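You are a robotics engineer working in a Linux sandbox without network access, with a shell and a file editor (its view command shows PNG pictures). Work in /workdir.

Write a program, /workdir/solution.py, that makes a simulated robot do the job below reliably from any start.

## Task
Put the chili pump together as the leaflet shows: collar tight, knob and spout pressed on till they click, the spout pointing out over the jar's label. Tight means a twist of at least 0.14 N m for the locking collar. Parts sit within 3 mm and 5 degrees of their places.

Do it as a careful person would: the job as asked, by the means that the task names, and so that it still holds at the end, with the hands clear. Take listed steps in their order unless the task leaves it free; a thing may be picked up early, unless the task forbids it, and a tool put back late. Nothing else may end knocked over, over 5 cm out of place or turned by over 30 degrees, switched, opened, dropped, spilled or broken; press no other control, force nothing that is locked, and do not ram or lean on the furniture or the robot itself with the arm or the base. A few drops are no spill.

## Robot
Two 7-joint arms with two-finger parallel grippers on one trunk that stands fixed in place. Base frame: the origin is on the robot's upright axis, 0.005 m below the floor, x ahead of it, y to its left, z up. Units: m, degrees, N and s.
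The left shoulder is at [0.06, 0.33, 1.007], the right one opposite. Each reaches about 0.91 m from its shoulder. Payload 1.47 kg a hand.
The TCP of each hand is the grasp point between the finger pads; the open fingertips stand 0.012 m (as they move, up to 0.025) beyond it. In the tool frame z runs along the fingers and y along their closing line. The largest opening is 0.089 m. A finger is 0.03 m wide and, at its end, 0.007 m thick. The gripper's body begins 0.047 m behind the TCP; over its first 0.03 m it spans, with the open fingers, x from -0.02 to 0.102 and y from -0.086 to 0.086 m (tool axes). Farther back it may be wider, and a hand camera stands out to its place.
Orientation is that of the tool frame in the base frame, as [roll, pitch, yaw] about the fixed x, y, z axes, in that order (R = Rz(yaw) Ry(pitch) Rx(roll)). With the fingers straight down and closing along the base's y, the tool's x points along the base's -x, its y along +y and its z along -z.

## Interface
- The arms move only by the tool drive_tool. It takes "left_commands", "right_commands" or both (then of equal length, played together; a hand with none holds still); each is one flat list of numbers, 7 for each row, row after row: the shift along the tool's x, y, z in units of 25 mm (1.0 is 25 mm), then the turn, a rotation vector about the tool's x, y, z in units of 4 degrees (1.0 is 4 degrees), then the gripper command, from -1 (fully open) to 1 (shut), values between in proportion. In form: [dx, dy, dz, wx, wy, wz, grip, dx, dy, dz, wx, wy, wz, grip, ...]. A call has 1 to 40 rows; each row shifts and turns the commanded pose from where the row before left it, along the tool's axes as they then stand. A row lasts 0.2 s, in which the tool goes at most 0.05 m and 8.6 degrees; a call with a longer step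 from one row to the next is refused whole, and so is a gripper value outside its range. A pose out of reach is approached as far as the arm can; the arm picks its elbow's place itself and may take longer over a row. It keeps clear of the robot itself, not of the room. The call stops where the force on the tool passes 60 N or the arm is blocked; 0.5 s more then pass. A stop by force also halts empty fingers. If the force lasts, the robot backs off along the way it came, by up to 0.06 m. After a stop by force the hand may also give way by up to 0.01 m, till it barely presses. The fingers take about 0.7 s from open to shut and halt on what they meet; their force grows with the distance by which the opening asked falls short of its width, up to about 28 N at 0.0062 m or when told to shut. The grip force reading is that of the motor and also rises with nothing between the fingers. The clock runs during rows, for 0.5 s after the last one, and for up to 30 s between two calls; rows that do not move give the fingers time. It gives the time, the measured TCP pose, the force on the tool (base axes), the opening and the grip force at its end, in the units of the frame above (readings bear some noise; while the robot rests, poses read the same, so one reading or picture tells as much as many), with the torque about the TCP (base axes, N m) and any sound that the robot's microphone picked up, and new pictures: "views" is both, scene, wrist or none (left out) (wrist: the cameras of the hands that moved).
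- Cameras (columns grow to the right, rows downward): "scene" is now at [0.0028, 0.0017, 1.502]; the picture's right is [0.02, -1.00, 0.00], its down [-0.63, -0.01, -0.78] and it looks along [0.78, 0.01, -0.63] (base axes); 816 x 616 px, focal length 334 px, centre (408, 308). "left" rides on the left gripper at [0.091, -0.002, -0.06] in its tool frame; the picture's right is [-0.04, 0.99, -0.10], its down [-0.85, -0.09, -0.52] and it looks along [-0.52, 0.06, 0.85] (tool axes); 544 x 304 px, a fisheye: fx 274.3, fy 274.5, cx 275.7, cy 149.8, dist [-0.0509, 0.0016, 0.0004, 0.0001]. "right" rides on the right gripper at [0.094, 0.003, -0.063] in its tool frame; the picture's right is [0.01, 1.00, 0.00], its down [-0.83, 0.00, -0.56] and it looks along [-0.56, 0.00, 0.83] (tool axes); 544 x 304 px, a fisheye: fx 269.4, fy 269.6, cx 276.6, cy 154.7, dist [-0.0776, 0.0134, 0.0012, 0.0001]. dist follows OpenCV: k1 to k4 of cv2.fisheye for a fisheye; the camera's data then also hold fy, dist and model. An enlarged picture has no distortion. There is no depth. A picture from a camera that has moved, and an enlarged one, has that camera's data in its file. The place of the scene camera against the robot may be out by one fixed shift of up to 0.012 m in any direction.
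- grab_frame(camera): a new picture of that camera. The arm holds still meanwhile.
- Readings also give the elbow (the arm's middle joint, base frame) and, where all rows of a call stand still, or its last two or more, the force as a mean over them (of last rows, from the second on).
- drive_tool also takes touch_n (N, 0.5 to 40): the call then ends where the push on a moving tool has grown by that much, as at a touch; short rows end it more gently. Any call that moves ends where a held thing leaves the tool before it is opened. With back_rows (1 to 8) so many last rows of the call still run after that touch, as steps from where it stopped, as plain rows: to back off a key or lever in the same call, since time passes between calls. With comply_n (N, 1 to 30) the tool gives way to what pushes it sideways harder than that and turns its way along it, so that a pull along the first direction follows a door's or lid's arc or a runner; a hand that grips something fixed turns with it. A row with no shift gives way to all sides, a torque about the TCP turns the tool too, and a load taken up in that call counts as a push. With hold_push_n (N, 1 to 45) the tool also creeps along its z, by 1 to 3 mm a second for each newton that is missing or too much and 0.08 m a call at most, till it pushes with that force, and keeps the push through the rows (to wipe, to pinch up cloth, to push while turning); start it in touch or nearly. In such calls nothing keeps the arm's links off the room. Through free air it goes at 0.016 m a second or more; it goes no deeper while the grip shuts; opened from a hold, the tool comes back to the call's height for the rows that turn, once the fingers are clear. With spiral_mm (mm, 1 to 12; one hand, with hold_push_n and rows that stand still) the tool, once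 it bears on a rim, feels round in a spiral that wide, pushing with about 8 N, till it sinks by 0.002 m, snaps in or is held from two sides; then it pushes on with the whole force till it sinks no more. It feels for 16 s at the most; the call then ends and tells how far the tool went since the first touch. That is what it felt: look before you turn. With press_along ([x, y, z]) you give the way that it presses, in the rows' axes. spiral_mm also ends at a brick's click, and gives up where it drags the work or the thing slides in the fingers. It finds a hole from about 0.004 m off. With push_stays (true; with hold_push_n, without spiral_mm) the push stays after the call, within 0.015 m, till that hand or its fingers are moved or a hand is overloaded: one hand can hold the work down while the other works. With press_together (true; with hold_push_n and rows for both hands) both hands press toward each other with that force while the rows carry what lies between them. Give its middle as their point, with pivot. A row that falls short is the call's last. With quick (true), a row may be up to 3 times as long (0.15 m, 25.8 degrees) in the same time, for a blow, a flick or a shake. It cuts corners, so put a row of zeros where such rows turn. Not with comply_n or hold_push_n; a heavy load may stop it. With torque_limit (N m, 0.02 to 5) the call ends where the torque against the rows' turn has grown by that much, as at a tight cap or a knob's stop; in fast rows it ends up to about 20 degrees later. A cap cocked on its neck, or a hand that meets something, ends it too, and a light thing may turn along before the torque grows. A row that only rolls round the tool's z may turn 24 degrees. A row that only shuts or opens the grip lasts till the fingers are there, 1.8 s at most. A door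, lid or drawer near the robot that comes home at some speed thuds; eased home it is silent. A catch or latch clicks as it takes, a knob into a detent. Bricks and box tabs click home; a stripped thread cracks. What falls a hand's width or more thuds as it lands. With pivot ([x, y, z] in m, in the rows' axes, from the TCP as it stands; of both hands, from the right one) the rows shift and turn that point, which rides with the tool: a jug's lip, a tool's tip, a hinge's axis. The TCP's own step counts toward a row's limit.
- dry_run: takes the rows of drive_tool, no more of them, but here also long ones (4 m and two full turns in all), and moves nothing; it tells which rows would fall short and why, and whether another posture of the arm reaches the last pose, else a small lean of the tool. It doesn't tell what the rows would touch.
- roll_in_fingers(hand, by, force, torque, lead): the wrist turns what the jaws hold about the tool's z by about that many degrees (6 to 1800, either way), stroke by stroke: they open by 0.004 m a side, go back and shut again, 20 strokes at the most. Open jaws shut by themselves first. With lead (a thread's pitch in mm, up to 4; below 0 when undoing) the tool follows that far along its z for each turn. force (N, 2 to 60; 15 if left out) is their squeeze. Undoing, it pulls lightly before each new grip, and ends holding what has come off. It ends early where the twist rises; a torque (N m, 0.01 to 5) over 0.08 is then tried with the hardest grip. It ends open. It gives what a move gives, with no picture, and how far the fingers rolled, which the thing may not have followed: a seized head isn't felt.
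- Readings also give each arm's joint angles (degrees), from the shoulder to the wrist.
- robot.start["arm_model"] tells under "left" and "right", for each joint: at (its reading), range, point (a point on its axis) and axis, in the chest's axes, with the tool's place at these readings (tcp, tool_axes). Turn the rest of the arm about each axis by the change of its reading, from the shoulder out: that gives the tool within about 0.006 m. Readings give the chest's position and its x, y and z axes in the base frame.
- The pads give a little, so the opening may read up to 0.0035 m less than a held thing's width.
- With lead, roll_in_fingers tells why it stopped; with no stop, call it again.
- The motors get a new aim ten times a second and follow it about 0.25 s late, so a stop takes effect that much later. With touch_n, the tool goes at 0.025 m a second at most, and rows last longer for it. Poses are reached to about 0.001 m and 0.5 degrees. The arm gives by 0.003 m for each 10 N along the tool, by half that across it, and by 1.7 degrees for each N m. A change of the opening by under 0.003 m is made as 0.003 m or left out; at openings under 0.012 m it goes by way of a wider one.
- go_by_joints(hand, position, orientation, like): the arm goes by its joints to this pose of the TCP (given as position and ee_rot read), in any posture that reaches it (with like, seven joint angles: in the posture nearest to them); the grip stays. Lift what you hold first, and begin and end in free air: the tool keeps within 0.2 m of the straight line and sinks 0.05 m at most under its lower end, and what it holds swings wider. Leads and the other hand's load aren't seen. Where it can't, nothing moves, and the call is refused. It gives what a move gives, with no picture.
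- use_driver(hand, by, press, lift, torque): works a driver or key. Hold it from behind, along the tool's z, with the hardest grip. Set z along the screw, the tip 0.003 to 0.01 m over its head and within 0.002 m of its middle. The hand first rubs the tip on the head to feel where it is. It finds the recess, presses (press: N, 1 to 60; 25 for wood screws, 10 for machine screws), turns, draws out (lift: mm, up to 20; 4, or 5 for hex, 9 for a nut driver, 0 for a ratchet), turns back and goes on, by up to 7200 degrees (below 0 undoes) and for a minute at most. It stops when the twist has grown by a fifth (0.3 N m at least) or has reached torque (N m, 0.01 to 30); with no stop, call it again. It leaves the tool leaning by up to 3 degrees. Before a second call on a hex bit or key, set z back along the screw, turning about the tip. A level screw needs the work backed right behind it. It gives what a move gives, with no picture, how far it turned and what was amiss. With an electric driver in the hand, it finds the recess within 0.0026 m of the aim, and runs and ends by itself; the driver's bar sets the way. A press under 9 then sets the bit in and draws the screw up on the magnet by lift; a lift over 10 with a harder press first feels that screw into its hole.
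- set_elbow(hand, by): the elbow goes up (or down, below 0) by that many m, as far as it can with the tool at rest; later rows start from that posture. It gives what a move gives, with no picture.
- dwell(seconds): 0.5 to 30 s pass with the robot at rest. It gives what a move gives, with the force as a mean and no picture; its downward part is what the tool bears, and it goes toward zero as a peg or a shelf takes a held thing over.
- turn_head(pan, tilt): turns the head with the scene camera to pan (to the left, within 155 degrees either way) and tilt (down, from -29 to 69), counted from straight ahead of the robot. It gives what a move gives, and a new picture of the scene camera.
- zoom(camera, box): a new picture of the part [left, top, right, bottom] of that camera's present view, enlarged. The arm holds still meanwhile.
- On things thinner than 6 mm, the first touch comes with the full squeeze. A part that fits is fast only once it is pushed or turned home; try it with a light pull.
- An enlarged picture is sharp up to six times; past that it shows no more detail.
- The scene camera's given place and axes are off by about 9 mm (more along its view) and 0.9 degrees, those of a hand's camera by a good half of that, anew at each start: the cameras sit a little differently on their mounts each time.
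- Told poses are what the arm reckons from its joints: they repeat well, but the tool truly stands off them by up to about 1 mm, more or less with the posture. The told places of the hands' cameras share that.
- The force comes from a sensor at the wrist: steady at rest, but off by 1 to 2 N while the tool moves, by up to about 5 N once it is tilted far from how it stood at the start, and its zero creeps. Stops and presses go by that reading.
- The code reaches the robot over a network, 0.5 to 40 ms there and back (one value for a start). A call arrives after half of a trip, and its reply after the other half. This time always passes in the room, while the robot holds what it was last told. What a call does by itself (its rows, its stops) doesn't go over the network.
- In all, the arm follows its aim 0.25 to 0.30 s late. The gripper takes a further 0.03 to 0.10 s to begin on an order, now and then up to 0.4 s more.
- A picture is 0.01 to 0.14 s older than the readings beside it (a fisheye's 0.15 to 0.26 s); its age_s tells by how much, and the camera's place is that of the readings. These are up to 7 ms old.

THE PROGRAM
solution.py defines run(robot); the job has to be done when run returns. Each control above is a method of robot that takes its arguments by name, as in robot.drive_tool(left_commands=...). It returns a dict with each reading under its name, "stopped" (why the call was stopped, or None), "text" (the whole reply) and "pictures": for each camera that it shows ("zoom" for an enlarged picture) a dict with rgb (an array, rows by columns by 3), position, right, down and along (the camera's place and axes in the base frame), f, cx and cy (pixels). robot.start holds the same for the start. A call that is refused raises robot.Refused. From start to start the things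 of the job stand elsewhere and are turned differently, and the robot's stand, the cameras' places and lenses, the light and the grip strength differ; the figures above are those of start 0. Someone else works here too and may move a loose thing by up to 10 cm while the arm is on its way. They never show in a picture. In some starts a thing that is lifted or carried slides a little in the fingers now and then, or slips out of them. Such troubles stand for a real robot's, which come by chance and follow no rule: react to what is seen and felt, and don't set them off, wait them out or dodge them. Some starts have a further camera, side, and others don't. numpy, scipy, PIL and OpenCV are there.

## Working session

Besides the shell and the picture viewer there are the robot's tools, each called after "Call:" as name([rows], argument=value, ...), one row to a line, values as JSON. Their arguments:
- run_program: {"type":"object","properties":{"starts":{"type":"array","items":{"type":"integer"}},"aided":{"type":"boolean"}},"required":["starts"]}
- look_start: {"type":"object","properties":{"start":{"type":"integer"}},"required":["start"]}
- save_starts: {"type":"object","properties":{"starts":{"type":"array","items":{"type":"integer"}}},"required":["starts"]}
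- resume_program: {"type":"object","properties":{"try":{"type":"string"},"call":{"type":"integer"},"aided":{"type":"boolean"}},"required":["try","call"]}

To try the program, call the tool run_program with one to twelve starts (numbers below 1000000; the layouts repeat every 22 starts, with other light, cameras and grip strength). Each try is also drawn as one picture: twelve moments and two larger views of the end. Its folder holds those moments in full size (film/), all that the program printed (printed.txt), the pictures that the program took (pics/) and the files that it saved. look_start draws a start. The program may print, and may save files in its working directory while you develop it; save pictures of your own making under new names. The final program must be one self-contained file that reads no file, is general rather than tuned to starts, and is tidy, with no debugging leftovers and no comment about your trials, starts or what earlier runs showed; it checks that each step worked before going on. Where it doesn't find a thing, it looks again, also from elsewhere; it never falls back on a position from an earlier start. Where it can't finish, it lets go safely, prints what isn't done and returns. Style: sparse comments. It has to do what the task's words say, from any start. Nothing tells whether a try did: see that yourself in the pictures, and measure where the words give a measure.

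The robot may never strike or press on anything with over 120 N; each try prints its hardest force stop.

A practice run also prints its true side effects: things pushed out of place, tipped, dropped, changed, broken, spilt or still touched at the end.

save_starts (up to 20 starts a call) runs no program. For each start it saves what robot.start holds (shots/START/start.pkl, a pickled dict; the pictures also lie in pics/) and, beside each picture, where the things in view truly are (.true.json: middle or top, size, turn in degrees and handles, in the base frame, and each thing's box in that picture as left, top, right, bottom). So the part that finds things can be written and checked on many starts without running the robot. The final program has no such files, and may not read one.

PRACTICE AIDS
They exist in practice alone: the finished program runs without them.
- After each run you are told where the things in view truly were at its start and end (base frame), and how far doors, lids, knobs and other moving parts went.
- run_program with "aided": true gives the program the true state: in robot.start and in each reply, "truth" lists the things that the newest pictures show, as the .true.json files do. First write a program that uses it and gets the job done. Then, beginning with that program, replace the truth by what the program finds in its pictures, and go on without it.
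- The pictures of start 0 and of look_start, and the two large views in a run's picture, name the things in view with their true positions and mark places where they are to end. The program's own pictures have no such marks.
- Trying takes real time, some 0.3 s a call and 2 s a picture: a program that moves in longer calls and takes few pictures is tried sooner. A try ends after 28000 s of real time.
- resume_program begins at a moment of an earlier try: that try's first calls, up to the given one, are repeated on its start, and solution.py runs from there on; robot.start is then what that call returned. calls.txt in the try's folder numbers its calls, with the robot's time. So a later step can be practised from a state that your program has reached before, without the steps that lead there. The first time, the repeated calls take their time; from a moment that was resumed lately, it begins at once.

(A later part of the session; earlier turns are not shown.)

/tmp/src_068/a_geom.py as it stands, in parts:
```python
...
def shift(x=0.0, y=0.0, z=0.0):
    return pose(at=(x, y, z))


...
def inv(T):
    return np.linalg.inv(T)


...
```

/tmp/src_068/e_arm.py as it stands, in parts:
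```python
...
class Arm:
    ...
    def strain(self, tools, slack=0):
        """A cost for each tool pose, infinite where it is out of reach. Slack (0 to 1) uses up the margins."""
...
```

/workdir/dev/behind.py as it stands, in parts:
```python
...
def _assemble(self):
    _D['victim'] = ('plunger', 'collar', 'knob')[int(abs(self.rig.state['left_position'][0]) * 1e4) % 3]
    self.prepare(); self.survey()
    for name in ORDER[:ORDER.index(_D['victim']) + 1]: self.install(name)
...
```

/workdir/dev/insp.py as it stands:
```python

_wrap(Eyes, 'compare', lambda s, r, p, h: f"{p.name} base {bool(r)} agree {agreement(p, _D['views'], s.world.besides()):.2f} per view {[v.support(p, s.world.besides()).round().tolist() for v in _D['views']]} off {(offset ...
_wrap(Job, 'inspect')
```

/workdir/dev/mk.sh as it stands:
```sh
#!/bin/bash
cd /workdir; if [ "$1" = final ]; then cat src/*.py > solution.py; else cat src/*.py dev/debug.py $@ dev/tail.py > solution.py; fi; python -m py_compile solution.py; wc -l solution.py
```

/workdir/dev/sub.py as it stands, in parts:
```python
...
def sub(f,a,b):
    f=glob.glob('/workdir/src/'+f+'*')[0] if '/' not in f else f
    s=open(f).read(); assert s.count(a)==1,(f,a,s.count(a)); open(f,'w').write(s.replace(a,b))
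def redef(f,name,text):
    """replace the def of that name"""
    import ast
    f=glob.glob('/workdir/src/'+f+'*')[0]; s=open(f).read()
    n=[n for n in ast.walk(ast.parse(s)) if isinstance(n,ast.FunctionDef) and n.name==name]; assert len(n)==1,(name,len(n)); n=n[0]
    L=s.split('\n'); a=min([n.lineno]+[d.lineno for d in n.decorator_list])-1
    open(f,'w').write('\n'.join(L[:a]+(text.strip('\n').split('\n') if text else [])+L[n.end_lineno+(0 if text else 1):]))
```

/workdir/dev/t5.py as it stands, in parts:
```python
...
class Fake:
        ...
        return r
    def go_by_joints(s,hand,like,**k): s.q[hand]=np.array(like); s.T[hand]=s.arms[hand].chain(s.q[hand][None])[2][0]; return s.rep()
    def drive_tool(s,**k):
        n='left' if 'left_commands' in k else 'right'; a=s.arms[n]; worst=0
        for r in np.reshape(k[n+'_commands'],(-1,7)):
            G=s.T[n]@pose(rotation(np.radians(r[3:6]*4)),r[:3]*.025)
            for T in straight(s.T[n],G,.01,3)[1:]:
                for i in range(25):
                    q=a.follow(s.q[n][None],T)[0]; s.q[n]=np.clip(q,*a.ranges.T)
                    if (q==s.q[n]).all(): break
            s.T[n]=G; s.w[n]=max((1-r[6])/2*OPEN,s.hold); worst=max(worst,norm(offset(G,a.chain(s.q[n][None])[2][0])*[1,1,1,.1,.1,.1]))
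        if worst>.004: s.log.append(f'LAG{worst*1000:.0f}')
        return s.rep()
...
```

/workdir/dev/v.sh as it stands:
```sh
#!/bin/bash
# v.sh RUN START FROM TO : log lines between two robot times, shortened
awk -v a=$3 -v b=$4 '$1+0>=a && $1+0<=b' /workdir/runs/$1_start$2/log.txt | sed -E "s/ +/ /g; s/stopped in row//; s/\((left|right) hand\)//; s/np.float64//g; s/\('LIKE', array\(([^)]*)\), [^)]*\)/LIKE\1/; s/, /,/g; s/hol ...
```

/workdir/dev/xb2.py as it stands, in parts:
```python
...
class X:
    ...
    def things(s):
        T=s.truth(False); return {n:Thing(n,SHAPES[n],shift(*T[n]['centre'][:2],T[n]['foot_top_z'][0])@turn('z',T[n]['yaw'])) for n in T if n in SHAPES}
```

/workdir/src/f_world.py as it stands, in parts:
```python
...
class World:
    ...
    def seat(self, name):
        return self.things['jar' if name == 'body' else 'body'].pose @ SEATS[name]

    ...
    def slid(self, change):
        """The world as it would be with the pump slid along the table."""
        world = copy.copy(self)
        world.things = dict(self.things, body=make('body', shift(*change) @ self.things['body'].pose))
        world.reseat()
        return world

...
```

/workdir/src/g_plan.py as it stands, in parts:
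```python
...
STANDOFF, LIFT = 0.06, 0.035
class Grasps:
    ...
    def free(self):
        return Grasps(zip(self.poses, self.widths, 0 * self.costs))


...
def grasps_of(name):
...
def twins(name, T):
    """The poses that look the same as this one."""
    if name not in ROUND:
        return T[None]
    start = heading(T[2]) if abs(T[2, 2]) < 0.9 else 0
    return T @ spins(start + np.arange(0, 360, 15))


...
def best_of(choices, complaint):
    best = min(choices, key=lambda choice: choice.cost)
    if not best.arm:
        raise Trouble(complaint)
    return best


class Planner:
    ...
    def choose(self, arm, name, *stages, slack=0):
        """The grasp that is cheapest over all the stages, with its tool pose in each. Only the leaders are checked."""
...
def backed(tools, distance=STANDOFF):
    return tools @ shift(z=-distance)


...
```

```bash
cd /workdir; sed -n 1,270p src/g_plan.py
```

```text
# ---------------------------------------------------------------- choosing grasps and ways

SPARE = 0.012  # the fingers open this much wider than a part
STANDOFF, LIFT = 0.06, 0.035


class Grasps:
    """Tool poses in a part's frame, with the width that each grips and a cost."""

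    def __init__(self, rows):
        self.poses, self.widths, self.costs = (np.array(column) for column in zip(*rows))

    def __getitem__(self, kept):
        return Grasps(zip(self.poses[kept], self.widths[kept], self.costs[kept]))

    def cheapest(self, cost, count):
        """So many of the cheapest grasps for each direction of the hand."""
        directions = np.unique(self.poses[:, :3, :3].round(3) + 0, axis=0, return_inverse=True)[1].ravel()
        order = np.argsort(cost)[:max(1, np.isfinite(cost).sum())]
        return self[np.concatenate([order[directions[order] == k][:count] for k in np.unique(directions)])]

    def free(self):
        return Grasps(zip(self.poses, self.widths, 0 * self.costs))


def pinches(handle, width, half_length, depths, azimuths, extra=lambda azimuth: 0):
    """The ways to pinch a cylinder that lies along the handle's z."""
    line = np.outer(np.linspace(-half_length, half_length, 15), UP)
    for tilt, aside, depth in itertools.product(range(-140, 141, 10), (-0.008, -0.004, 0, 0.004, 0.008), depths):
        pad = turn('y', tilt) @ DOWN @ shift(aside, 0, depth)
        x, _, z = apply(inv(pad), line).T
        covered = np.mean((np.abs(x) < 0.0135) & (z < -0.001) & (z > -0.04))
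        cost = 3 * (1 - covered) ** 2 + 15 * abs(aside) + 0.3 * (1 - depth / max(depths))
        for azimuth in azimuths:
            yield handle @ turn('z', azimuth) @ pad @ shift(z=-fingertip(width)), width, cost + extra(azimuth)


def opened(width):
    return gripper(round((width + SPARE) * 1000))


@functools.lru_cache(None)
def grasps_of(name):
    shallow = (0.003, 0.0055, 0.008)
    if name == 'body':  # it swings in the fingers unless they close along its long side
        rows = pinches(shift(0, BARREL_Y, 0.143), 0.032, 0.019, (0.012, 0.02), range(0, 360, 20),
                       lambda azimuth: 7 * abs(np.sin(np.radians(azimuth))))
    elif name == 'spout':
        tube = pose(rotation(swing(UP, SPOUT_PATH[6] - SPOUT_PATH[5])), SPOUT_PATH[5:7].mean(0))
        rows = [*pinches(shift(z=0.012), 0.022, 0.008, (0.001, *shallow), np.add.outer((0, 180), (-30, -15, 0, 15, 30, 90)).ravel()),
                *pinches(tube, 0.010, 0.012, (0.003,), (-9, 9, 171, 189), lambda azimuth: 3)]
    else:
        height, width, half_length, depths = {'plunger': (0.088, 0.008, 0.012, (0.004, 0.008, 0.014)),
                                              'collar': (0.011, 0.044, 0.008, shallow),
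                                              'knob': (0.011, 0.036, 0.007, shallow)}[name]
        rows = pinches(shift(z=height), width, half_length, depths, [0])
    return Grasps([row for row in rows if SHAPES[name].distance(apply(row[0], opened(row[1]).points)).min() > 0.003])


def twins(name, T):
    """The poses that look the same as this one."""
    if name not in ROUND:
        return T[None]
    start = heading(T[2]) if abs(T[2, 2]) < 0.9 else 0
    return T @ spins(start + np.arange(0, 360, 15))


class Options:
    """Tool poses and costs: a row for each pose of a part, a column for each grasp. The costs are hopeful till checked."""

    def __init__(self, tools, cost, widths):
        self.tools, self.cost, self.widths = tools, cost, widths
        self.checked = np.zeros(cost.shape, bool)

    def joined(self, other):
        return Options(np.vstack([self.tools, other.tools]), np.vstack([self.cost, other.cost]), self.widths)


class Choice:
    def __init__(self, cost=np.inf, arm=None, tools=(), width=None, slack=0):
        self.cost, self.arm, self.tools, self.width, self.slack = cost, arm, tools, width, slack


def best_of(choices, complaint):
    best = min(choices, key=lambda choice: choice.cost)
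    if not best.arm:
        raise Trouble(complaint)
    return best


class Planner:
    def __init__(self, world, arms):
        self.world, self.arms, self.chance = world, arms, np.random.default_rng(0)
        self.tried = []  # tool poses already used on this part: a second try is better made another way

    def options(self, arm, name, poses, grasps, rise=LIFT, extra=0, slack=0):
        """Grasps of a part in several poses, with room to rise from there. Slack uses up the margins."""
        tools = poses[:, None] @ grasps.poses
        cost = np.where(tools[..., 2, 2] < -0.25 + 0.15 * slack, grasps.costs + np.reshape(extra, (-1, 1)), np.inf)
        for move, ease, weight in ((lambda T: T, 0, 0.6), (lambda T: shift(z=rise) @ T, 0.2, 0.4), (backed, 0.4, 0.01)):
            left = np.isfinite(cost)
            cost[left] += weight * arm.strain(move(tools[left]), ease + 0.5 * slack)
        for ends in (tools[left], backed(tools[left])):
            cost[left] += np.where(self.world.forearm_clear(arm, ends, self.world.tall(name)), 0, np.inf)
        for tool in self.tried:
            cost[left] += (norm(tools[left][:, :3] - tool[:3]).max(1) < 0.35) * (norm(tools[left][:, :3, 3] - tool[:3, 3]) < 0.015)
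        for width in np.unique(grasps.widths):
            left = np.isfinite(cost) & (grasps.widths == width)
            free = self.world.hand_clearance(closing(tools[left], width), opened(width).corners, self.world.besides(name))
            cost[left] += np.where(free > 0.001 - 0.004 * slack, np.maximum(1 - free / 0.004, 0) ** 2, np.inf)
        return Options(tools, cost, grasps.widths)

    def tightness(self, name, tool, width, slack=0):
        """A cost for how close the opened hand comes to things on its way in."""
        way = np.array([backed(tool, distance) for distance in (0, 0.012, 0.03, STANDOFF)])
        free = self.world.hand_clearance(way, opened(width).points, self.world.besides(name))
        if free.min() < 0.001 - 0.004 * slack:
            return np.inf
        return 1.5 * max(1 - free[1:].min() / 0.01, 0) ** 2 + 2 * max(1 - free[0] / 0.0025, 0)

    def choose(self, arm, name, *stages, slack=0):
        """The grasp that is cheapest over all the stages, with its tool pose in each. Only the leaders are checked."""
        for _ in range(300):
            totals = sum(stage.cost.min(0) for stage in stages)
            leaders = [column for column in np.argsort(totals)[:6] if np.isfinite(totals[column])]
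            cells = [(stage, (stage.cost[:, column].argmin(), column)) for column in leaders for stage in stages]
            if not leaders:
                break
            if all(stage.checked[cell] for stage, cell in cells[:len(stages)]):
                tools = [stage.tools[cell] for stage, cell in cells[:len(stages)]]
                return Choice(totals[leaders[0]], arm, tools, stages[0].widths[leaders[0]], slack)
            for stage, cell in cells:
                if not stage.checked[cell]:
                    stage.cost[cell] += self.tightness(name, stage.tools[cell], stage.widths[cell[1]], slack)
                    stage.checked[cell] = True
        return Choice()

    def at_pump(self, arm, name, grasps, slack=0):
        return self.options(arm, name, twins(name, self.world.seat(name)), grasps, self.world.rise(name), 0, slack)

    def settled(self, name, options):
        """The options' costs, after a check of them all."""
        for width in np.unique(options.widths):
            left = np.isfinite(options.cost) & (options.widths == width)
            free = [self.world.hand_clearance(some, opened(width).points, self.world.besides(name))
                    for some in np.array_split(options.tools[left], 1 + left.sum() // 300)]
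            options.cost[left] += np.where(np.concatenate(free) > 0.0015, 0, np.inf)
        return options.cost

    def stopovers(self, name):
        """Poses in which the part may be let go on the table, and what it costs to bring it from there to the pump."""
        shape, grasps = SHAPES[name], grasps_of(name)
        places, crowding = self.world.handy_places(name, self.arms)
        if name == 'spout':  # stood on its tube a little past upright, it tips over to its other side
            stands = {side * 99: {side * 99: 0, side * 160: 2, side * 169: 3} for side in (1, -1)}
        elif name in ROUND and self.world.things[name].pose[2, 2] < 0.7:
            stands = {a: {a + tip: abs(a) / 30 + abs(tip) / 5 for tip in (0, -9, 9)} for a in (0, 90, -90)}
        else:
            stands = {0: {0: 0}}
        stances = np.array([resting(shape, turn('y', a)) for a in stands])
        low = np.array([apply(stances @ closing(grasp, width), opened(width).corners)[..., 2].min(1).max()
                        for grasp, width in zip(grasps.poses, grasps.widths)])
        useless = np.isinf(np.min([self.at_pump(arm, name, grasps).cost for arm in self.arms], axis=(0, 1)))
        grasps = grasps.cheapest(np.where(low > 0.002, grasps.costs + useless, np.inf), 2)
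        poses = (places @ stances[:, None, None]).reshape(-1, 4, 4)
        looks = poses[:, :3, 2 * (name in ROUND):].reshape(len(poses), -1)
        alike = norm(looks[:, None] - looks) < 0.002
        releases = [(k, resting(shape, turn('y', a)), extra) for k, stand in enumerate(stands.values()) for a, extra in stand.items()]
        stops = shift(z=0.003) @ np.array([places @ T for _, T, _ in releases]).reshape(-1, 4, 4)
        picks = [self.settled(name, self.options(arm, name, poses, grasps)) for arm in self.arms]
        drops = [self.options(arm, name, stops, grasps.free()).cost for arm in self.arms]
        ends = [self.settled(name, self.at_pump(arm, name, grasps.free())).min(0) for arm in self.arms]
        for _ in range(4):
            onward = np.min([pick + end for pick, end in zip(picks, ends)], axis=(0, 2))
            onward = np.where(alike, onward, np.inf).min(1).reshape(len(stands), *places.shape[:2])
            onward = np.minimum(onward + 2, (onward + np.roll(onward, 1, -1) + np.roll(onward, -1, -1)) / 3)
            costs = np.ravel([onward[k] + 1.5 + extra + (1 + extra) * crowding for k, _, extra in releases])
            ends = [np.minimum(end, (drop + costs[:, None]).min(0) + 4 * (name == 'body')) for end, drop in zip(ends, drops)]
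        return stops[np.isfinite(costs)], costs[np.isfinite(costs)]

    def route(self, name, holds, picks, slack=0):
        """The best way to the pump with one of these grasps or, if that is awkward, to a stopover."""
        ends = {arm: self.at_pump(arm, name, grasps, slack) for arm, grasps in holds.items()}
        choices = [self.choose(arm, name, *picks[arm], ends[arm], slack=slack) for arm in holds]
        if min(choice.cost for choice in choices) > (9 if name == 'spout' else 4) + 4 * slack:
            poses, costs = self.stopovers(name)
            for arm, grasps in holds.items():
                stops = ends[arm].joined(self.options(arm, name, poses, grasps, LIFT, costs, slack))
                choices.append(self.choose(arm, name, *picks[arm], stops, slack=slack))
        return min(choices, key=lambda choice: choice.cost)

    def pick(self, name, slack=0):
        """How to take a part so that it can be brought on its way; if need be, with less margin."""
        self.world.rest_on_table(name)
        part, grasps, holds, picks = self.world.things[name], grasps_of(name), {}, {}
        for arm in self.arms:
            cost = self.options(arm, name, twins(name, part.pose), grasps, slack=slack).cost.min(0)
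            if name == 'body':
                cost += arm.strain(lifted(part) @ grasps.poses, slack)
            kept = grasps.cheapest(cost, 8)
            holds[arm], picks[arm] = kept.free(), [self.options(arm, name, twins(name, part.pose), kept, slack=slack)]
        choice = self.route(name, holds, picks, slack)
        if not choice.arm and slack >= 1:
            raise Lost(f'no hand can take the {name}')
        return choice if choice.arm else self.pick(name, slack + 0.5)

    def place(self, load):
        """The tool pose at which to set the held part down, and whether that is on the pump."""
        grasp = turn('z', -90 - heading(load.grasp[:3, 1])) @ load.grasp if load.name in ROUND else load.grasp
        choice = self.route(load.name, {load.arm: Grasps([(grasp, load.width, 0)])}, {load.arm: []}, 1)
        tool, = best_of([choice], f'the {load.name} cannot be brought to the pump').tools
        return tool, norm((tool @ inv(load.grasp) - self.world.seat(load.name))[:3, 3]) < 0.001

    def lay_aside(self, load):
        """The tool pose at which to lay the held part on a free spot nearby."""
        spots, _ = self.world.free_spots(load.name)
        spots = spots[np.argsort(norm(spots - self.world.things[load.name].at))[:60:6]]
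        poses = np.array([shift(*spot) @ resting(SHAPES[load.name], spin @ tilt)
                          for spot in spots for tilt in rests(load.name) for spin in spins(range(0, 360, 20))])
        options = self.options(load.arm, load.name, poses, Grasps([(load.grasp, load.width, 0)]), slack=1)
        return best_of([self.choose(load.arm, load.name, options, slack=1)], f'there is no room for the {load.name}').tools[0]

    def astride(self, slack):
        """The best way to grip the fitted spout's bend from above, with the fingertips on its shoulder."""
        seat = self.world.seat('spout')[None]
        grasps = Grasps([(shift(z=0.027) @ turn('x', lean) @ shift(y=0.00025 * lean) @ spin @ DOWN @ shift(z=-fingertip(0.01)),
                          0.01, abs(lean - 20) / 30) for lean in range(-15, 56, 5) for spin in spins((90, -90))])
        return min((self.choose(arm, 'spout', self.options(arm, 'spout', seat, grasps, 0, 0, slack), slack=slack) for arm in self.arms),
                   key=lambda choice: choice.cost)

    def access(self, name):
        """What it costs, at best, to take a part, to draw it in past the jar and to hold it at the pump."""
        part, grasps, picks = self.world.things[name], grasps_of(name), []
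        for arm in self.arms:
            drawn = part.point(part.shape.points) + 0.03 * unit((arm.shoulder - part.at) * [1, 1, 0]) + LIFT * UP
            choice = self.choose(arm, name, self.options(arm, name, twins(name, part.pose), grasps, slack=0.8), slack=0.8)
            picks.append(choice.cost + 3 * (self.world.things['jar'].distance(drawn).min() < 0.01))
        return min(picks) + min(self.at_pump(arm, name, grasps).cost.min() for arm in self.arms)

    def room_for(self, name):
        """How best to slide the pump out of the way to a part; zero where that is not worth it."""
        best, least = np.zeros(3), self.access(name)
        for length, spin in itertools.product((0.04, 0.07, 0.1), spins(range(0, 360, 20))):
            change, effort = length * spin[:3, 0], 1.5 + 15 * length
            if effort < least and self.world.may_slide(change):
                cost = effort + Planner(self.world.slid(change), self.arms).access(name)
                if cost < least:
                    best, least = change, cost
        return best

    def sliding_grip(self, change):
        name = 'collar' if 'collar' in self.world.fitted else 'body'
        poses, grasps, later = twins(name, self.world.things[name].pose), grasps_of(name), Planner(self.world.slid(change), self.arms)
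        choices = []
        for arm in self.arms:
            options = self.options(arm, name, poses, grasps, 0)
            options.cost += later.options(arm, name, shift(*change) @ poses, grasps.free(), 0).cost
            choices.append(self.choose(arm, name, options))
        return best_of(choices, 'no hand can slide the pump')

    def elbow_room(self, arm, angles, tools):
        """Postures to pass through first, so that the arm then follows the tools within its ranges and clear of the walls."""
        track = [arm.swings(angles).reshape(-1, 7)]
        for tool in tools[::2]:
            track.append(arm.follow(track[-1], tool))
        spines = arm.chain(np.vstack(track))[0].reshape(len(track), -1, 2, 6, 3)
        track = np.reshape(track, (len(track), -1, 2, 7))
        rooms, leeways = inside(self.world.walls, spines).min(-1) - ARM_RADIUS, arm.leeway(track)
```

```bash
cd /workdir; grep -E "gauge ->" runs/069_start2/log.txt | tail -1 | cut -c1-160; dev/v.sh 069 2 640 654 150; echo; grep -E "gauge ->|advance collar|advance knob" runs/069_start11/log.txt | awk '$1>480 && $1<560' | cut -c1-160; dev/v.sh 069 11 588 600 150;  dev/v.sh 069 11 704 715 150; grep -n "def gripper" -B2 -A32 src/*.py | sed -n 1,70p; grep -n "^SEATS" -A4 src/*.py; cat dev/sub.py
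```

```text
 627.1   gauge -> True 0.76 [ 0.0006 -0.001   0.0755  0.    ] err [ 0.5  0.7 -0.6] true yaw 52.0 tilt 0 d079 1.2s
 641.1 . l 13 {touch_n: 5} [0.6887,0.2851,0.937] [-179.8,-9.9,-10.2] F [-0.2,0.1,-0.1] M [0.01,-0.03,0.0] w 0.056
 642.9 . l 2 [0.6887,0.285,0.9372] [-179.9,-9.9,-10.2] F [-0.3,0.0,0.0] M [0.01,-0.05,0.0] w 0.044
 650.4 . l 35 {touch_n: 10} [0.7073,0.1888,0.9367] [-179.8,-9.9,-9.8] F [0.7,1.5,-0.4] M [-0.08,0.03,-0.04] w 0.044
 651.5 . l 2 [0.7073,0.1889,0.9367] [-179.8,-9.9,-9.8] F [0.3,0.7,-0.4] M [-0.08,0.03,-0.03] w 0.056
 653.7 . l 8 [0.6944,0.1907,1.0101] [-179.8,-9.9,-9.8] F [-0.2,0.6,-0.1] M [-0.07,-0.04,-0.02] w 0.056
 653.7 slide_pump -> aside [0.002 0.001 0. ] 0.9s
 653.7 let_go 
 653.7 travel left [0.34 0.3299 1.1472] lean 160.0@-40 x@135.0

 497.4  advance collar
 497.4   gauge -> True 0.86 [ 0.0006 -0.0017  0.4378  0.    ] err [-0.5  0.  -0.6] true yaw -29.0 tilt 0 d058 1.1s
 497.4  advance knob
 552.4  advance knob
 552.4   gauge -> False 0.09 [0.0021 0.0579 0.1941 0.    ] err [-72.6 -43.7 273.3] true yaw 14.0 tilt 0 d068 0.6s
 590.5 . r 13 {touch_n: 5} [0.6439,0.0195,0.9254] [180.0,-9.9,36.4] F [0.4,0.1,0.2] M [-0.03,0.06,0.01] w 0.0557
 592.1 . r 2 [0.6439,0.0195,0.9256] [-179.9,-9.9,36.4] F [0.6,0.1,0.4] M [-0.02,0.09,0.01] w 0.0437
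 595.7 . r 15 {touch_n: 10} [0.6142,-0.0038,0.9255] [-179.9,-10.2,36.4] F [4.6,4.0,0.2] M [0.0,-0.02,0.01] w 0.0437
 597.2 . r 2 [0.6142,-0.0038,0.9255] [-179.9,-10.2,36.4] F [0.7,0.4,0.4] M [-0.08,0.12,0.01] w 0.0559
 599.4 . r 8 [0.6032,-0.0135,1.0003] [-179.9,-10.3,36.4] F [0.3,0.6,-0.1] M [-0.1,0.04,-0.01] w 0.0559
 599.4 slide_pump -> aside [-0.03 -0.024 0. ] 1.1s
 599.4 advance -> (knob,False,array([ 0.126 ,-0.221 ,2.8474,0. ])) 11.3s
 599.4 advance knob
 599.4 check -> body 0.90 [ 0.5966 -0.0163 0.7504] lean 0.0@-62 x@-54.0 tint 1.00 err [-0.4 -0.3 -0.6] true yaw -54.0 tilt 0 d075 0.1s
 599.4 check -> knob 0.86 [0.7213 0.0656 0.7322] lean 2.0@-36 x@0.0 tint 1.00 err [ 0.6 -0.6 -2.8] true yaw 14.0 tilt 0 d076 0.1s
 599.4 room_for w076
 599.4 room_for -> [0. 0. 0.] 0.5s
 599.4 pick w076
 599.4 pick -> (left,(0.57),[0.7213 0.0682 0.7618] lean 171.5@-83 x@-74.8,[ 0.6139 -0.0002 0.9798] lean 170.0@-24 x@-24.0) 0.3s
 705.7 . r 13 {touch_n: 5} [0.6082,-0.0074,0.9291] [180.0,-20.1,35.9] F [0.5,-0.1,0.0] M [-0.01,0.07,0.03] w 0.0559
 707.4 . r 2 [0.6083,-0.0076,0.9291] [179.9,-20.1,35.9] F [0.6,-0.2,0.2] M [0.0,0.07,0.03] w 0.0437
 710.7 . r 14 {touch_n: 10} [0.6363,0.0138,0.9278] [179.9,-19.7,35.8] F [-6.0,-4.4,2.1] M [-0.08,0.07,0.01] w 0.0437
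 712.2 . r 2 [0.6363,0.0138,0.9278] [179.9,-19.8,35.8] F [0.1,0.0,0.1] M [-0.03,0.03,0.01] w 0.0559
 714.6 . r 9 [0.6139,-0.0024,1.0121] [179.9,-19.8,35.8] F [0.7,0.1,0.2] M [-0.04,0.1,0.02] w 0.0559
 714.6 slide_pump -> aside [-0.002 -0.003 0. ] 3.7s
 714.6 let_go 
 714.6 travel right [ 0.3401 -0.3301 1.147 ] lean 165.0@40 x@-130.1
src/e_arm.py-33-
src/e_arm.py-34-@functools.lru_cache(None)
src/e_arm.py:35:def gripper(millimetres):
src/e_arm.py-36-    return Gripper(millimetres / 1000)
src/e_arm.py-37-
src/e_arm.py-38-
src/e_arm.py-39-class Arm:
src/e_arm.py-40-    """What an arm can reach with its elbow up, reckoned from the robot's own model of it."""
src/e_arm.py-41-
src/e_arm.py-42-    def __init__(self, name, start):
src/e_arm.py-43-        model = start['arm_model'][name]
src/e_arm.py-44-        chest = pose(np.transpose(start['chest axes']), start['chest position'])
src/e_arm.py-45-        points, axes = np.array(model['point']), unit(model['axis'])
src/e_arm.py-46-        along = unit(model['tcp'] - points[6])
src/e_arm.py-47-        self.name, self.shoulder = name, apply(chest, points[1])
src/e_arm.py-48-        self.chest, self.points, self.axes = chest, points, axes
src/e_arm.py-49-        self.angles, self.ranges = np.array(model['at']), np.array(model['range'])
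src/e_arm.py-50-        self.twists = [shift(*p) @ np.pad(np.cross(np.eye(3), a), (0, 1)) @ shift(*-p) for p, a in zip(points, axes)]
src/e_arm.py-51-        self.tcp = pose(np.transpose(model['tool_axes']), model['tcp'])
src/e_arm.py-52-        self.upper, self.fore = norm(points[3] - points[1]), norm(points[4] - points[3])
src/e_arm.py-53-        self.length, self.crank = (model['tcp'] - points[4]) @ along, norm(np.cross(points[6] - points[4], along))
src/e_arm.py-54-        self.kink = np.arcsin(norm(np.cross(axes[4], unit(points[4] - points[3]))))
src/e_arm.py-55-        self.roll_sign = np.sign(axes[6] @ along)
src/e_arm.py-56-        side = np.sign(self.shoulder[1])
src/e_arm.py-57-        self.rest = shift(*self.shoulder + REST) @ turn('z', side * 140) @ DOWN
src/e_arm.py-58-
src/e_arm.py-59-    def posture(self, tools):
src/e_arm.py-60-        """For tool poses: elbow, wrist, stretch (1 is straight), and the last three joints' angles."""
src/e_arm.py-61-        along = tools[..., :3, 2]
src/e_arm.py-62-        hub = tools[..., :3, 3] - self.length * along - self.shoulder
src/e_arm.py-63-        forearm = unit(hub) - 0.4 * UP
src/e_arm.py-64-        for _ in range(4):
src/e_arm.py-65-            outward = unit(forearm - along * (forearm * along).sum(-1, keepdims=True))
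src/e_arm.py-66-            wrist = hub - self.crank * outward
src/e_arm.py-67-            span, line, level = norm(wrist)[..., None], unit(wrist), unit(np.cross(UP, wrist))
--
src/h_rig.py-51-        return self.tool(arm) @ shift(z=fingertip(self.width(arm)) - 0.01)
src/h_rig.py-52-
src/h_rig.py:53:    def gripper(self, arm):
src/h_rig.py-54-        return gripper(round(self.width(arm) * 1000))
src/h_rig.py-55-
src/h_rig.py-56-    def links(self, arm):
src/h_rig.py-57-        return arm.links(self.angles(arm))
src/h_rig.py-58-
src/h_rig.py-59-    def rows(self, arm, steps, **options):
src/h_rig.py-60-        """Plays steps (shift, then rotation vector, in the tool's axes); tells why it stopped, if it did."""
src/h_rig.py-61-        rows = [[*step[:3] / 0.025, *np.degrees(step[3:]) / 4, self.grips[arm]] for step in steps]
src/h_rig.py-62-        for first in range(0, len(rows), 40):
src/h_rig.py-63-            commands = {f'{arm.name}_commands': np.ravel(rows[first:first + 40]).tolist()}
src/h_rig.py-64-            stopped = self.call('drive_tool', **commands, **options)['stopped']
src/h_rig.py-65-            if stopped:
src/h_rig.py-66-                return stopped
src/h_rig.py-67-
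src/h_rig.py-68-    def drive(self, arm, tools, **options):
src/h_rig.py-69-        steps = [offset(inv(a) @ b, np.eye(4)) for a, b in zip(tools, tools[1:])]
src/h_rig.py-70-        return self.rows(arm, [*steps, np.zeros(6)], **options)
src/h_rig.py-71-
src/h_rig.py-72-    def pass_through(self, arm, postures):
src/h_rig.py-73-        modelled = arm.chain(np.vstack([self.angles(arm), *postures]))[2]
src/h_rig.py-74-        for angles, tool in zip(postures, modelled[1:] @ inv(modelled[0]) @ self.tool(arm)):
src/h_rig.py-75-            orientation = Rotation.from_matrix(tool[:3, :3]).as_euler('xyz', degrees=True)
src/h_rig.py-76-            self.call('go_by_joints', hand=arm.name, position=tool[:3, 3].tolist(), orientation=orientation.tolist(), like=angles.tolist())
src/h_rig.py-77-
src/h_rig.py-78-    def move(self, arm, goal):
src/h_rig.py-79-        stopped = self.drive(arm, straight(self.tool(arm), goal, 0.012, 5))
src/h_rig.py-80-        if stopped or norm(self.tool(arm)[:3, 3] - goal[:3, 3]) > 0.006:
src/h_rig.py-81-            raise Trouble(stopped or 'the hand fell short')
src/h_rig.py-82-
src/h_rig.py-83-    def creep(self, arm, goal, force, pace=0.003):
src/h_rig.py-84-        """Goes slowly toward the goal till something resists with that force; tells the distance left."""
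src/b_shapes.py:15:SEATS = {'body': shift(z=JAR_HEIGHT - PLATE_UNDER), 'plunger': shift(0, BARREL_Y, 0.113),
src/b_shapes.py-16-         'collar': shift(0, BARREL_Y, 0.149), 'knob': shift(0, BARREL_Y, 0.200), 'spout': shift(0, NIPPLE_Y, NIPPLE_FOOT)}
src/b_shapes.py-17-# How far above its place a part begins to enter.
src/b_shapes.py-18-ENTRY = {'body': PLATE_UNDER, 'plunger': 0.050, 'collar': 0.063, 'knob': 0.012, 'spout': 0.013}
src/b_shapes.py-19-SPOUT_PATH = np.array([(0, y, z) for y, z in [
import glob
def sub(f,a,b):
    f=glob.glob('/workdir/src/'+f+'*')[0] if '/' not in f else f
    s=open(f).read(); assert s.count(a)==1,(f,a,s.count(a)); open(f,'w').write(s.replace(a,b))
def redef(f,name,text):
    """replace the def of that name"""
    import ast
    f=glob.glob('/workdir/src/'+f+'*')[0]; s=open(f).read()
    n=[n for n in ast.walk(ast.parse(s)) if isinstance(n,ast.FunctionDef) and n.name==name]; assert len(n)==1,(name,len(n)); n=n[0]
    L=s.split('\n'); a=min([n.lineno]+[d.lineno for d in n.decorator_list])-1
    open(f,'w').write('\n'.join(L[:a]+(text.strip('\n').split('\n') if text else [])+L[n.end_lineno+(0 if text else 1):]))
```

```bash
cd /workdir; sed -n 1,33p src/e_arm.py; grep -n "^def apply" -A4 src/a_geom.py; grep -n "^def inv" -A6 src/a_geom.py; grep -n "^inv\|^norm" src/a_geom.py; grep -n "def sliding_grip" -A10 src/g_plan.py
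```

```text
# ---------------------------------------------------------------- arms

OPEN = 0.089
ARM_RADIUS = 0.09
REST = np.array([0.28, 0, 0.14])  # where an idle hand waits, from its shoulder
DOWN = turn('x', 180)


class Gripper:
    """The gripper at one opening. Its housing is to keep more distance from things than its fingers."""

    def __init__(self, width):
        self.shape, half, tip = Shape(1), width / 2, fingertip(width)
        for s in (-1, 1):
            self.shape.block((-0.015, 0.015), (s * half, s * (half + 0.007)), (tip - 0.045, tip))
            self.shape.block((-0.009, 0.009), (s * half, s * (half + 0.014)), (tip - 0.045, tip - 0.009))
        fingers = self.shape.skin(0.0076)
        for s in (-1, 1):
            self.shape.block((-0.017, 0.017), (s * (half + 0.004), s * (half + 0.028)), (-0.05, tip - 0.042))
        self.shape.block((-0.012, 0.012), (-half - 0.042, half + 0.042), (-0.085, -0.045))
        self.shape.block((-0.024, 0.024), (-0.055, 0.055), (-0.08, -0.047))
        self.shape.block((-0.06, 0.038), (-0.052, 0.052), (-0.15, -0.078))
        self.shape.rod((0, 0, -0.15), (0, 0, -0.29), 0.046, False)
        self.screen = copy.copy(self.shape)
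        self.shape.block((0.078, 0.114), (-0.022, 0.022), (-0.088, -0.048))
        self.shape.rod((0.095, 0, -0.085), (0.04, 0, -0.135), 0.015, False)
        housing = self.shape.skin(0.022)
        self.points = np.vstack([fingers, housing[housing[:, 2] < tip - 0.0455]])
        self.corners = self.shape.skin(0.15)


51:def apply(T, points):
52-    """The points as placed by one pose, or by each of many."""
53-    return np.asarray(points) @ np.swapaxes(T[..., :3, :3], -1, -2) + (T[:3, 3] if T.ndim == 2 else T[..., None, :3, 3])
54-
55-
47:def inv(T):
48-    return np.linalg.inv(T)
49-
50-
51-def apply(T, points):
52-    """The points as placed by one pose, or by each of many."""
53-    return np.asarray(points) @ np.swapaxes(T[..., :3, :3], -1, -2) + (T[:3, 3] if T.ndim == 2 else T[..., None, :3, 3])
253:    def sliding_grip(self, change):
254-        name = 'collar' if 'collar' in self.world.fitted else 'body'
255-        poses, grasps, later = twins(name, self.world.things[name].pose), grasps_of(name), Planner(self.world.slid(change), self.arms)
256-        choices = []
257-        for arm in self.arms:
258-            options = self.options(arm, name, poses, grasps, 0)
259-            options.cost += later.options(arm, name, shift(*change) @ poses, grasps.free(), 0).cost
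260-            choices.append(self.choose(arm, name, options))
261-        return best_of(choices, 'no hand can slide the pump')
262-
263-    def elbow_room(self, arm, angles, tools):
```

```bash
cd /workdir/dev; python - <<'EOF'
from sub import *
redef('g_','sliding_grip','''
    def sliding_grip(self, change):
        world, later, choices = self.world, Planner(self.world.slid(change), self.arms), []
        name = 'collar' if 'collar' in world.fitted else 'body'
        poses, grasps = twins(name, world.things[name].pose), grasps_of(name)
        if 'plunger' in world.fitted:  # its rod must not meet the palm
            x, _, z = (inv(poses[0] @ grasps.poses) @ world.seat('plunger') @ shift(z=0.1))[:, :3, 3].T
            grasps = grasps[(z > -0.04) | (x < -0.028)]
        for arm in self.arms:
            options = self.options(arm, name, poses, grasps, 0)
            options.cost += later.options(arm, name, shift(*change) @ poses, grasps.free(), 0).cost
            choices.append(self.choose(arm, name, options))
        return best_of(choices, 'no hand can slide the pump')
''')
EOF
BEHIND=1 P=plunger timeout 280 python t5.py 0 1 3 5 7 9 12 16 | sed 's/ EX.*//' | cut -c1-220; BEHIND=1 P=spout timeout 280 python t5.py 1 8 11 4 | sed 's/ EX.*//' | cut -c1-260
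```

```text
 0 |pl d0.70 SLIDE[-3.  3.] l10@-31 [0.65 0.05] r20@90 >70@101 SLIDE[ 3. -3.] LAG568 LAG623 LAG1037 LAG1128 NOPARK 24s
 1 |pl d0.74 SLIDE[-3.  3.] l40@52 [0.67 0.05] r20@90 >70@94 SLIDE[ 3. -3.] 53s
 3 |pl d0.68 SLIDE[-1.  4.] r20@57 >70@115 SLIDE[ 1. -4.] 8s
 5 |pl d0.69 SLIDE[-1. -7.] SLIDE[ 9. -3.] l25@-30 >70@-83 SLIDE[-8. 10.] 20s
 7 |pl d0.73 SLIDE[-3.  6.] l18@44 >80@-105 SLIDE[ 4. -6.] 15s
 9 |pl d0.79 SLIDE[ 2. 10.] l30@-6 [ 0.66 -0.01] r30@105 [0.75 0.04] l20@-30 >20@-1 SLIDE[ -2. -10.] 21s
12 |pl d0.73 SLIDE[-4. -6.] l25@-76 >70@-102 SLIDE[4. 6.] 20s
16 |pl d0.73 SLIDE[-4.  1.] r20@63 >70@-20 SLIDE[ 4. -1.] 15s
 1 |sp d0.72 SLIDE[-2.  3.] l9@14 !THERE IS NO CLEAR WAY [0.75 0.08] !NO HAND CAN TAKE THE S !NO HAND CAN TAKE THE S FAIL 112s
 8 |sp d0.57 SLIDE[-3.  6.] l15@78 [ 0.67 -0.05] r31@90 [ 0.7  -0.18] TOP r9@120 [ 0.73 -0.06] l59@15 >40@16 Bl20@-74 SLIDE[ 4. -6.] 52s
11 |sp d0.67 SLIDE[-2.  3.] r29@37 EDGE1(roll-64>-56) >70@-54 Br20@35 SLIDE[ 2. -3.] 15s
 4 |sp d0.77 SLIDE[-3.  6.] l19@-44 [ 0.66 -0.13] r31@105 [ 0.71 -0.42] TOP r9@90 [ 0.7  -0.06] l29@15 >70@-43 Bl5@-133 SLIDE[ 4. -6.] 48s
```

```bash
cd /workdir/dev; sed -e "s/if worst>.004: s.log.append(f'LAG{worst\*1000:.0f}')/print(n,len(k[n+'_commands'])\/\/7,s.q[n].round(),s.T[n][:3,3].round(3),pz(s.T[n]),round(worst*1000))/" -e "s/def go_by_joints(s,hand,like,\*\*k): /def go_by_joints(s,hand,like,**k): print('GO',hand,np.round(like)); /" t5.py > t5v.py; BEHIND=1 P=plunger timeout 280 python t5v.py 0 | tail -22 | cut -c1-200; sed -n 266,345p ../src/g_plan.py
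```

```text
right 7 [27. 44.  2. 75. 78. 65. 66.] [0.595 0.172 0.968] 70@101 0
right 2 [27. 44.  2. 75. 78. 65. 66.] [0.595 0.172 0.968] 70@101 0
right 7 [22. 40.  1. 79. 77. 71. 65.] [0.606 0.116 0.989] 70@101 0
left 2 [-24. -50.   3. 132.  25.  86. 106.] [0.34  0.33  1.147] 25@-43 0
right 40 [ -1. -48. -10. 132.  14.  84. 121.] [ 0.34  -0.33   1.147] 25@51 0
right 2 [ -1. -48. -10. 132.  14.  84. 121.] [ 0.34  -0.33   1.147] 25@51 0
right 2 [ -1. -48. -10. 132.  14.  84. 121.] [ 0.34  -0.33   1.147] 25@51 0
left 40 [  4.  16.  20.  81. -15.  93.  -8.] [0.561 0.192 1.061] 13@110 0
left 20 [  8.  35.  23.  70. -24.  94. -33.] [0.604 0.164 0.961] 20@116 0
left 4 [  6.  34.  23.  76. -24.  89. -33.] [0.601 0.172 0.938] 20@116 0
left 13 [  5.  33.  22.  83. -25.  83. -32.] [0.595 0.183 0.905] 20@116 0
left 2 [  5.  33.  22.  83. -25.  83. -32.] [0.595 0.183 0.905] 20@116 0
left 15 [  9.  42.  21.  68. -26.  89. -32.] [0.626 0.157 0.905] 20@116 0
left 2 [  9.  42.  21.  68. -26.  89. -32.] [0.626 0.157 0.905] 20@116 0
left 9 [ 19.  54.  19.  33. -28. 111. -37.] [0.64  0.129 0.989] 20@116 1
GO left [ 15.  56.  34.  31. -39. 113. -35.]
GO left [ 12.  59.  49.  30. -52. 117. -32.]
GO left [ 11.  62.  63.  28. -64. 120. -31.]
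left 40 [-175. -116.  175.   -3.  175.  -95.  175.] [0.408 0.284 1.124] 15@-37 568
left 18 [-175. -116.  175.   -3.  175.  -95.  175.] [0.34  0.33  1.147] 25@-43 623
left 40 [ 175. -116. -175.   -3. -175.  -95.  142.] [0.375 0.185 1.599] 35@67 1037
left 9 [ 175. -116. -175.   -3. -175.  -95.  169.] [0.382 0.157 1.69 ] 35@87 1128
    def elbow_room(self, arm, angles, tools):
        """Postures to pass through first, so that the arm then follows the tools within its ranges and clear of the walls."""
        track = [arm.swings(angles).reshape(-1, 7)]
        for tool in tools[::2]:
            track.append(arm.follow(track[-1], tool))
        spines = arm.chain(np.vstack(track))[0].reshape(len(track), -1, 2, 6, 3)
        track = np.reshape(track, (len(track), -1, 2, 7))
        rooms, leeways = inside(self.world.walls, spines).min(-1) - ARM_RADIUS, arm.leeway(track)
        fine = (rooms > min(rooms[0, 0, 0] - 0.003, 0)) & (leeways > min(leeways[0, 0, 0] - 0.5, 1))
        possible = np.logical_and.accumulate(fine[0] & (leeways[0] >= min(leeways[0, 0, 0], 7))) & fine.all(0)
        possible &= np.abs(np.diff(track, axis=0)).max((0, 3)) < 15  # no whirl through a singular posture
        excesses = [norm(spines[-1, :, :, 2] - arm.posture(tools[-1])[0]) / 0.14, np.abs(track[-1, :, :, 2]) / 60, (15 - leeways[-1]) / 6]
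        cost = (0.3 * np.arange(len(possible))[:, None] + (np.maximum(excesses, 0) ** 2).sum(0)
                + (np.maximum(0.05 - rooms, 0) ** 2).mean(0) / 0.02 ** 2)
        steps, side = np.unravel_index(np.where(possible, cost, np.inf).argmin(), cost.shape)
        return track[0, 1:steps + 1, side] if possible.any() else None

    def routes(self, arm, a, b, laden):
        """Key coordinates from a to b, the best first. A load is carried low; an empty hand keeps well over things."""
        low, span = min(a[2], b[2]), norm((b - a)[:2])
        wanted = 0.04 if laden else max(min(max(a[2], b[2]), self.world.level + 0.3) - low, 0)
        share, spin, found = abs((b[2] > a[2]) - min(0.15 / (span + 1e-6), 0.5)), wrap(b[6] - a[6]), []
        sags = (None, share, share / 2) if laden else (None,)  # how much of the spin is done where a low stretch ends
        for lap, lift, hop, pull, lean, sag in itertools.product((0, 1), (wanted, 0, 0.08, 0.13, 0.2, 0.28), (0, 0.035, 0.09),
                                                                 (0, 0.06, 0.13, 0.22), (1, 0), sags):
            keys = np.array([a, a, b, b])
            keys[2:, 6] = a[6] + spin - 360 * lap * np.sign(spin)
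            outward = keys[1:3, :2] - arm.shoulder[:2]
            keys[1:3, :2] -= pull * unit(outward) * (norm(outward)[:, None] > 0.4)
            keys[1:3, 2] = np.maximum(keys[1:3, 2] + hop, low + lift)
            keys[1:3, 3:6] *= lean
            keys = np.insert(keys, 2, keys[1] + share * (keys[2] - keys[1]), 0)
            if sag:
                keys[2, 2], keys[2, 6] = keys[1:4, 2].min(), keys[1, 6] + sag * (keys[3, 6] - keys[1, 6])
            height = (keys[2, 2] if laden else keys[1:4, 2].min()) - low
            detour = (2 + 4 * laden) * pull + 0.36 * lap + 0.2 * (1 - lean) + 1.2 * abs(height - wanted)
            found.append((norm(np.diff(keys[:, :3], axis=0)).sum() + detour, keys))
        return [keys for _, keys in sorted(found, key=lambda route: route[0])]

    def way(self, arm, angles, start, goal, points, things, upright, laden):
        """Postures to begin with, and tool poses from start to goal that keep the points, which ride with the tool, clear."""
        world = self.world
        ends = world.hand_clearance(np.array([start, goal]), points, things) - 0.003
        routes = self.routes(arm, coordinates(start, upright), coordinates(goal, upright), laden)
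        for care, keys in itertools.product((1, 0.4), routes):
            tools = traced(keys, upright)
            fine = np.isfinite(arm.strain(tools, 1)) & world.forearm_clear(arm, tools, things)
            first = fine.argmax()
            if first < 30 / care and fine[first:].all() and arm.posture(tools[first])[5] * arm.roll_sign * angles[6] > -120 ** 2:
                some = tools[::3]
                wanted = np.min([end + 0.15 * care * norm(some[:, :3, 3] - T[:3, 3]) for end, T in zip(ends, (start, goal))], 0)
                if all((world.hand_clearance(some[k::4], points, things) > np.minimum(wanted[k::4], 0.022 * care)).all() for k in range(4)):
                    postures = self.elbow_room(arm, angles, tools)
                    if postures is not None:
                        return postures, tools
        raise NoWay('there is no clear way')

    def way_back(self, arm, angles, home, points, things):
        """Postures that lead a cornered arm, by its joints, back to where it rested."""
        world = self.world
        shares = np.linspace(0, 1, 3 * int(np.abs(home - angles).max() / 15) + 7)[:, None]
        for spread in np.linspace(0, 45, 400):
            track = angles + shares * (home - angles) + np.sin(np.pi * shares) * self.chance.normal(0, spread, 7)
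            spines, _, tools = arm.chain(track)
            rooms = np.c_[world.hand_clearance(tools, points, things), inside(world.walls, spines).min(1) - ARM_RADIUS,
                          world.clearance(spines[:, 2:] - 0.05 * UP, things).min(1), arm.leeway(track) / 200, arm.room(tools),
                          np.c_[spines[:, 4:, 0], tools[:, 0, 3]].min(1) - arm.shoulder[0] - 0.08]
            if (rooms > np.minimum(rooms[[0, -1]].min(0) - 0.002, 0.03)).all():
                return track[3::3]
        raise NoWay('there is no way back')


def backed(tools, distance=STANDOFF):
    return tools @ shift(z=-distance)


def closing(tools, width):
    """Where the opened hand would reach as far as the fingertips do once they are closed on the part."""
    return tools @ shift(z=fingertip(width) - fingertip(width + SPARE))
```

```bash
cd /workdir/dev; python - <<'EOF'
from sub import *
sub('g_',"""            options = self.options(arm, name, poses, grasps, 0)
            options.cost += later.options(arm, name, shift(*change) @ poses, grasps.free(), 0).cost
            choices.append(self.choose(arm, name, options))
""","""            starts, ends = self.options(arm, name, poses, grasps, 0), later.options(arm, name, shift(*change) @ poses, grasps.free(), 0)
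            starts.cost += ends.cost + np.minimum(0.3 * arm.strain(backed(ends.tools, STANDOFF + 0.03)), 3)
            choices.append(self.choose(arm, name, starts))
""")
sub('/workdir/dev/behind.py',"('plunger', 'collar', 'knob')[","('plunger', 'collar', 'spout')[")
EOF
BEHIND=1 P=plunger timeout 200 python t5.py 0 3 7 16 | sed 's/ EX.*//' | cut -c1-220; cd ..; dev/mk.sh dev/insp.py dev/behind.py
```

```text
 0 |pl d0.70 SLIDE[-3.  3.] l10@-31 [0.65 0.05] r20@90 >70@101 SLIDE[ 3. -3.] 22s
 3 |pl d0.68 SLIDE[-1.  4.] r20@57 >70@115 SLIDE[ 1. -4.] 10s
 7 |pl d0.73 SLIDE[-3.  6.] l18@44 >80@-105 SLIDE[ 4. -6.] 14s
16 |pl d0.73 SLIDE[-4.  1.] r20@63 >70@-20 SLIDE[ 4. -1.] 14s
2520 solution.py
```

Call:
run_program(starts=[1,7,11,16], aided=true)

```text
start 1: the program ran to its end; ended at 619 s after 363 calls; force stops 0; side effects: none; picture: runs/070_start1/film.png
truly, at the start (base frame, m): pump jar middle [0.674, 0.216, 0.797], turned 154.0 degrees; pump body middle [0.695, -0.015, 0.825], turned 93.0 degrees; pump plunger middle [0.691, -0.096, 0.794], turned 169.0 degrees; locking collar middle [0.569, -0.004, 0.754], turned 104.0 degrees; plunger knob middle [0.584, -0.14, 0.756], turned -34.0 degrees; pump spout middle [0.714, -0.251, 0.743], turned 159.0 degrees
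truly, at the end (base frame, m): pump jar middle [0.671, 0.211, 0.797], turned 154.0 degrees; pump body middle [0.672, 0.212, 0.832], turned 154.0 degrees; pump plunger middle [0.661, 0.189, 0.914], turned 16.0 degrees; locking collar middle [0.569, -0.004, 0.754], turned 104.0 degrees; plunger knob middle [0.584, -0.14, 0.756], turned -34.0 degrees; pump spout middle [0.714, -0.251, 0.743], turned 159.0 degrees
Not done: collar, knob, spout.

start 7: the program ran to its end; ended at 358 s after 305 calls; force stops 0; side effects: none; picture: runs/070_start7/film.png
truly, at the start (base frame, m): pump jar middle [0.638, 0.122, 0.805], turned -135.0 degrees; pump body middle [0.616, -0.068, 0.833], turned 103.0 degrees; pump plunger middle [0.684, -0.142, 0.802], turned 7.0 degrees; locking collar middle [0.738, -0.136, 0.759], turned -7.0 degrees; plunger knob middle [0.601, -0.193, 0.764], turned -100.0 degrees; pump spout middle [0.731, -0.228, 0.754], turned -10.0 degrees; pump parts board middle [0.636, -0.129, 0.76], turned -81.0 degrees
truly, at the end (base frame, m): pump jar middle [0.638, 0.122, 0.805], turned -135.0 degrees; pump body middle [0.638, 0.122, 0.84], turned -135.0 degrees; pump plunger middle [0.655, 0.104, 0.921], turned -54.0 degrees; locking collar middle [0.738, -0.136, 0.759], turned -7.0 degrees; plunger knob middle [0.601, -0.193, 0.764], turned -100.0 degrees; pump spout middle [0.731, -0.228, 0.754], turned -10.0 degrees
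Not done: collar, knob, spout.

start 11: the program ran to its end; ended at 1008 s after 699 calls; force stops 0; side effects: none; picture: runs/070_start11/film.png
truly, at the start (base frame, m): pump jar middle [0.625, 0.007, 0.797], turned -54.0 degrees; pump body middle [0.573, -0.175, 0.825], turned 75.0 degrees; pump plunger middle [0.602, -0.278, 0.794], turned 100.0 degrees; locking collar middle [0.476, -0.275, 0.754], turned -22.0 degrees; plunger knob middle [0.473, -0.342, 0.756], turned 34.0 degrees; pump spout middle [0.664, -0.391, 0.743], turned 15.0 degrees; pump parts board middle [0.561, -0.249, 0.752], turned -101.0 degrees
truly, at the end (base frame, m): pump jar middle [0.684, 0.065, 0.797], turned -49.0 degrees; pump body middle [0.685, 0.065, 0.832], turned -50.0 degrees; pump plunger middle [0.704, 0.081, 0.913], turned 144.0 degrees; locking collar middle [0.704, 0.081, 0.909], turned -27.0 degrees; plunger knob middle [0.704, 0.081, 0.963], turned 1.0 degrees; pump spout middle [0.635, 0.023, 0.9], turned -49.0 degrees
The pump is put together.

start 16: the program ran to its end; ended at 1309 s after 715 calls; force stops 0; side effects: chili spout on the floor; picture: runs/070_start16/film.png
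truly, at the start (base frame, m): pump jar middle [0.658, 0.128, 0.804], turned 70.0 degrees; pump body middle [0.664, -0.09, 0.832], turned 108.0 degrees; pump plunger middle [0.755, -0.165, 0.801], turned 8.0 degrees; locking collar middle [0.64, -0.242, 0.761], turned -79.0 degrees; plunger knob middle [0.729, -0.212, 0.763], turned 64.0 degrees; pump spout middle [0.833, -0.252, 0.755], turned -28.0 degrees; pump parts board middle [0.706, -0.161, 0.759], turned -71.0 degrees
truly, at the end (base frame, m): pump jar middle [0.665, 0.14, 0.804], turned 75.0 degrees; pump body middle [0.665, 0.14, 0.839], turned 75.0 degrees; pump plunger middle [0.641, 0.147, 0.92], turned 35.0 degrees; locking collar middle [0.641, 0.147, 0.916], turned 3.0 degrees; plunger knob middle [0.641, 0.147, 0.97], turned 61.0 degrees; pump spout middle [0.135, -0.19, 0.033], turned 77.0 degrees
Stopped: no hand can take the spout.
Not done: spout.
```

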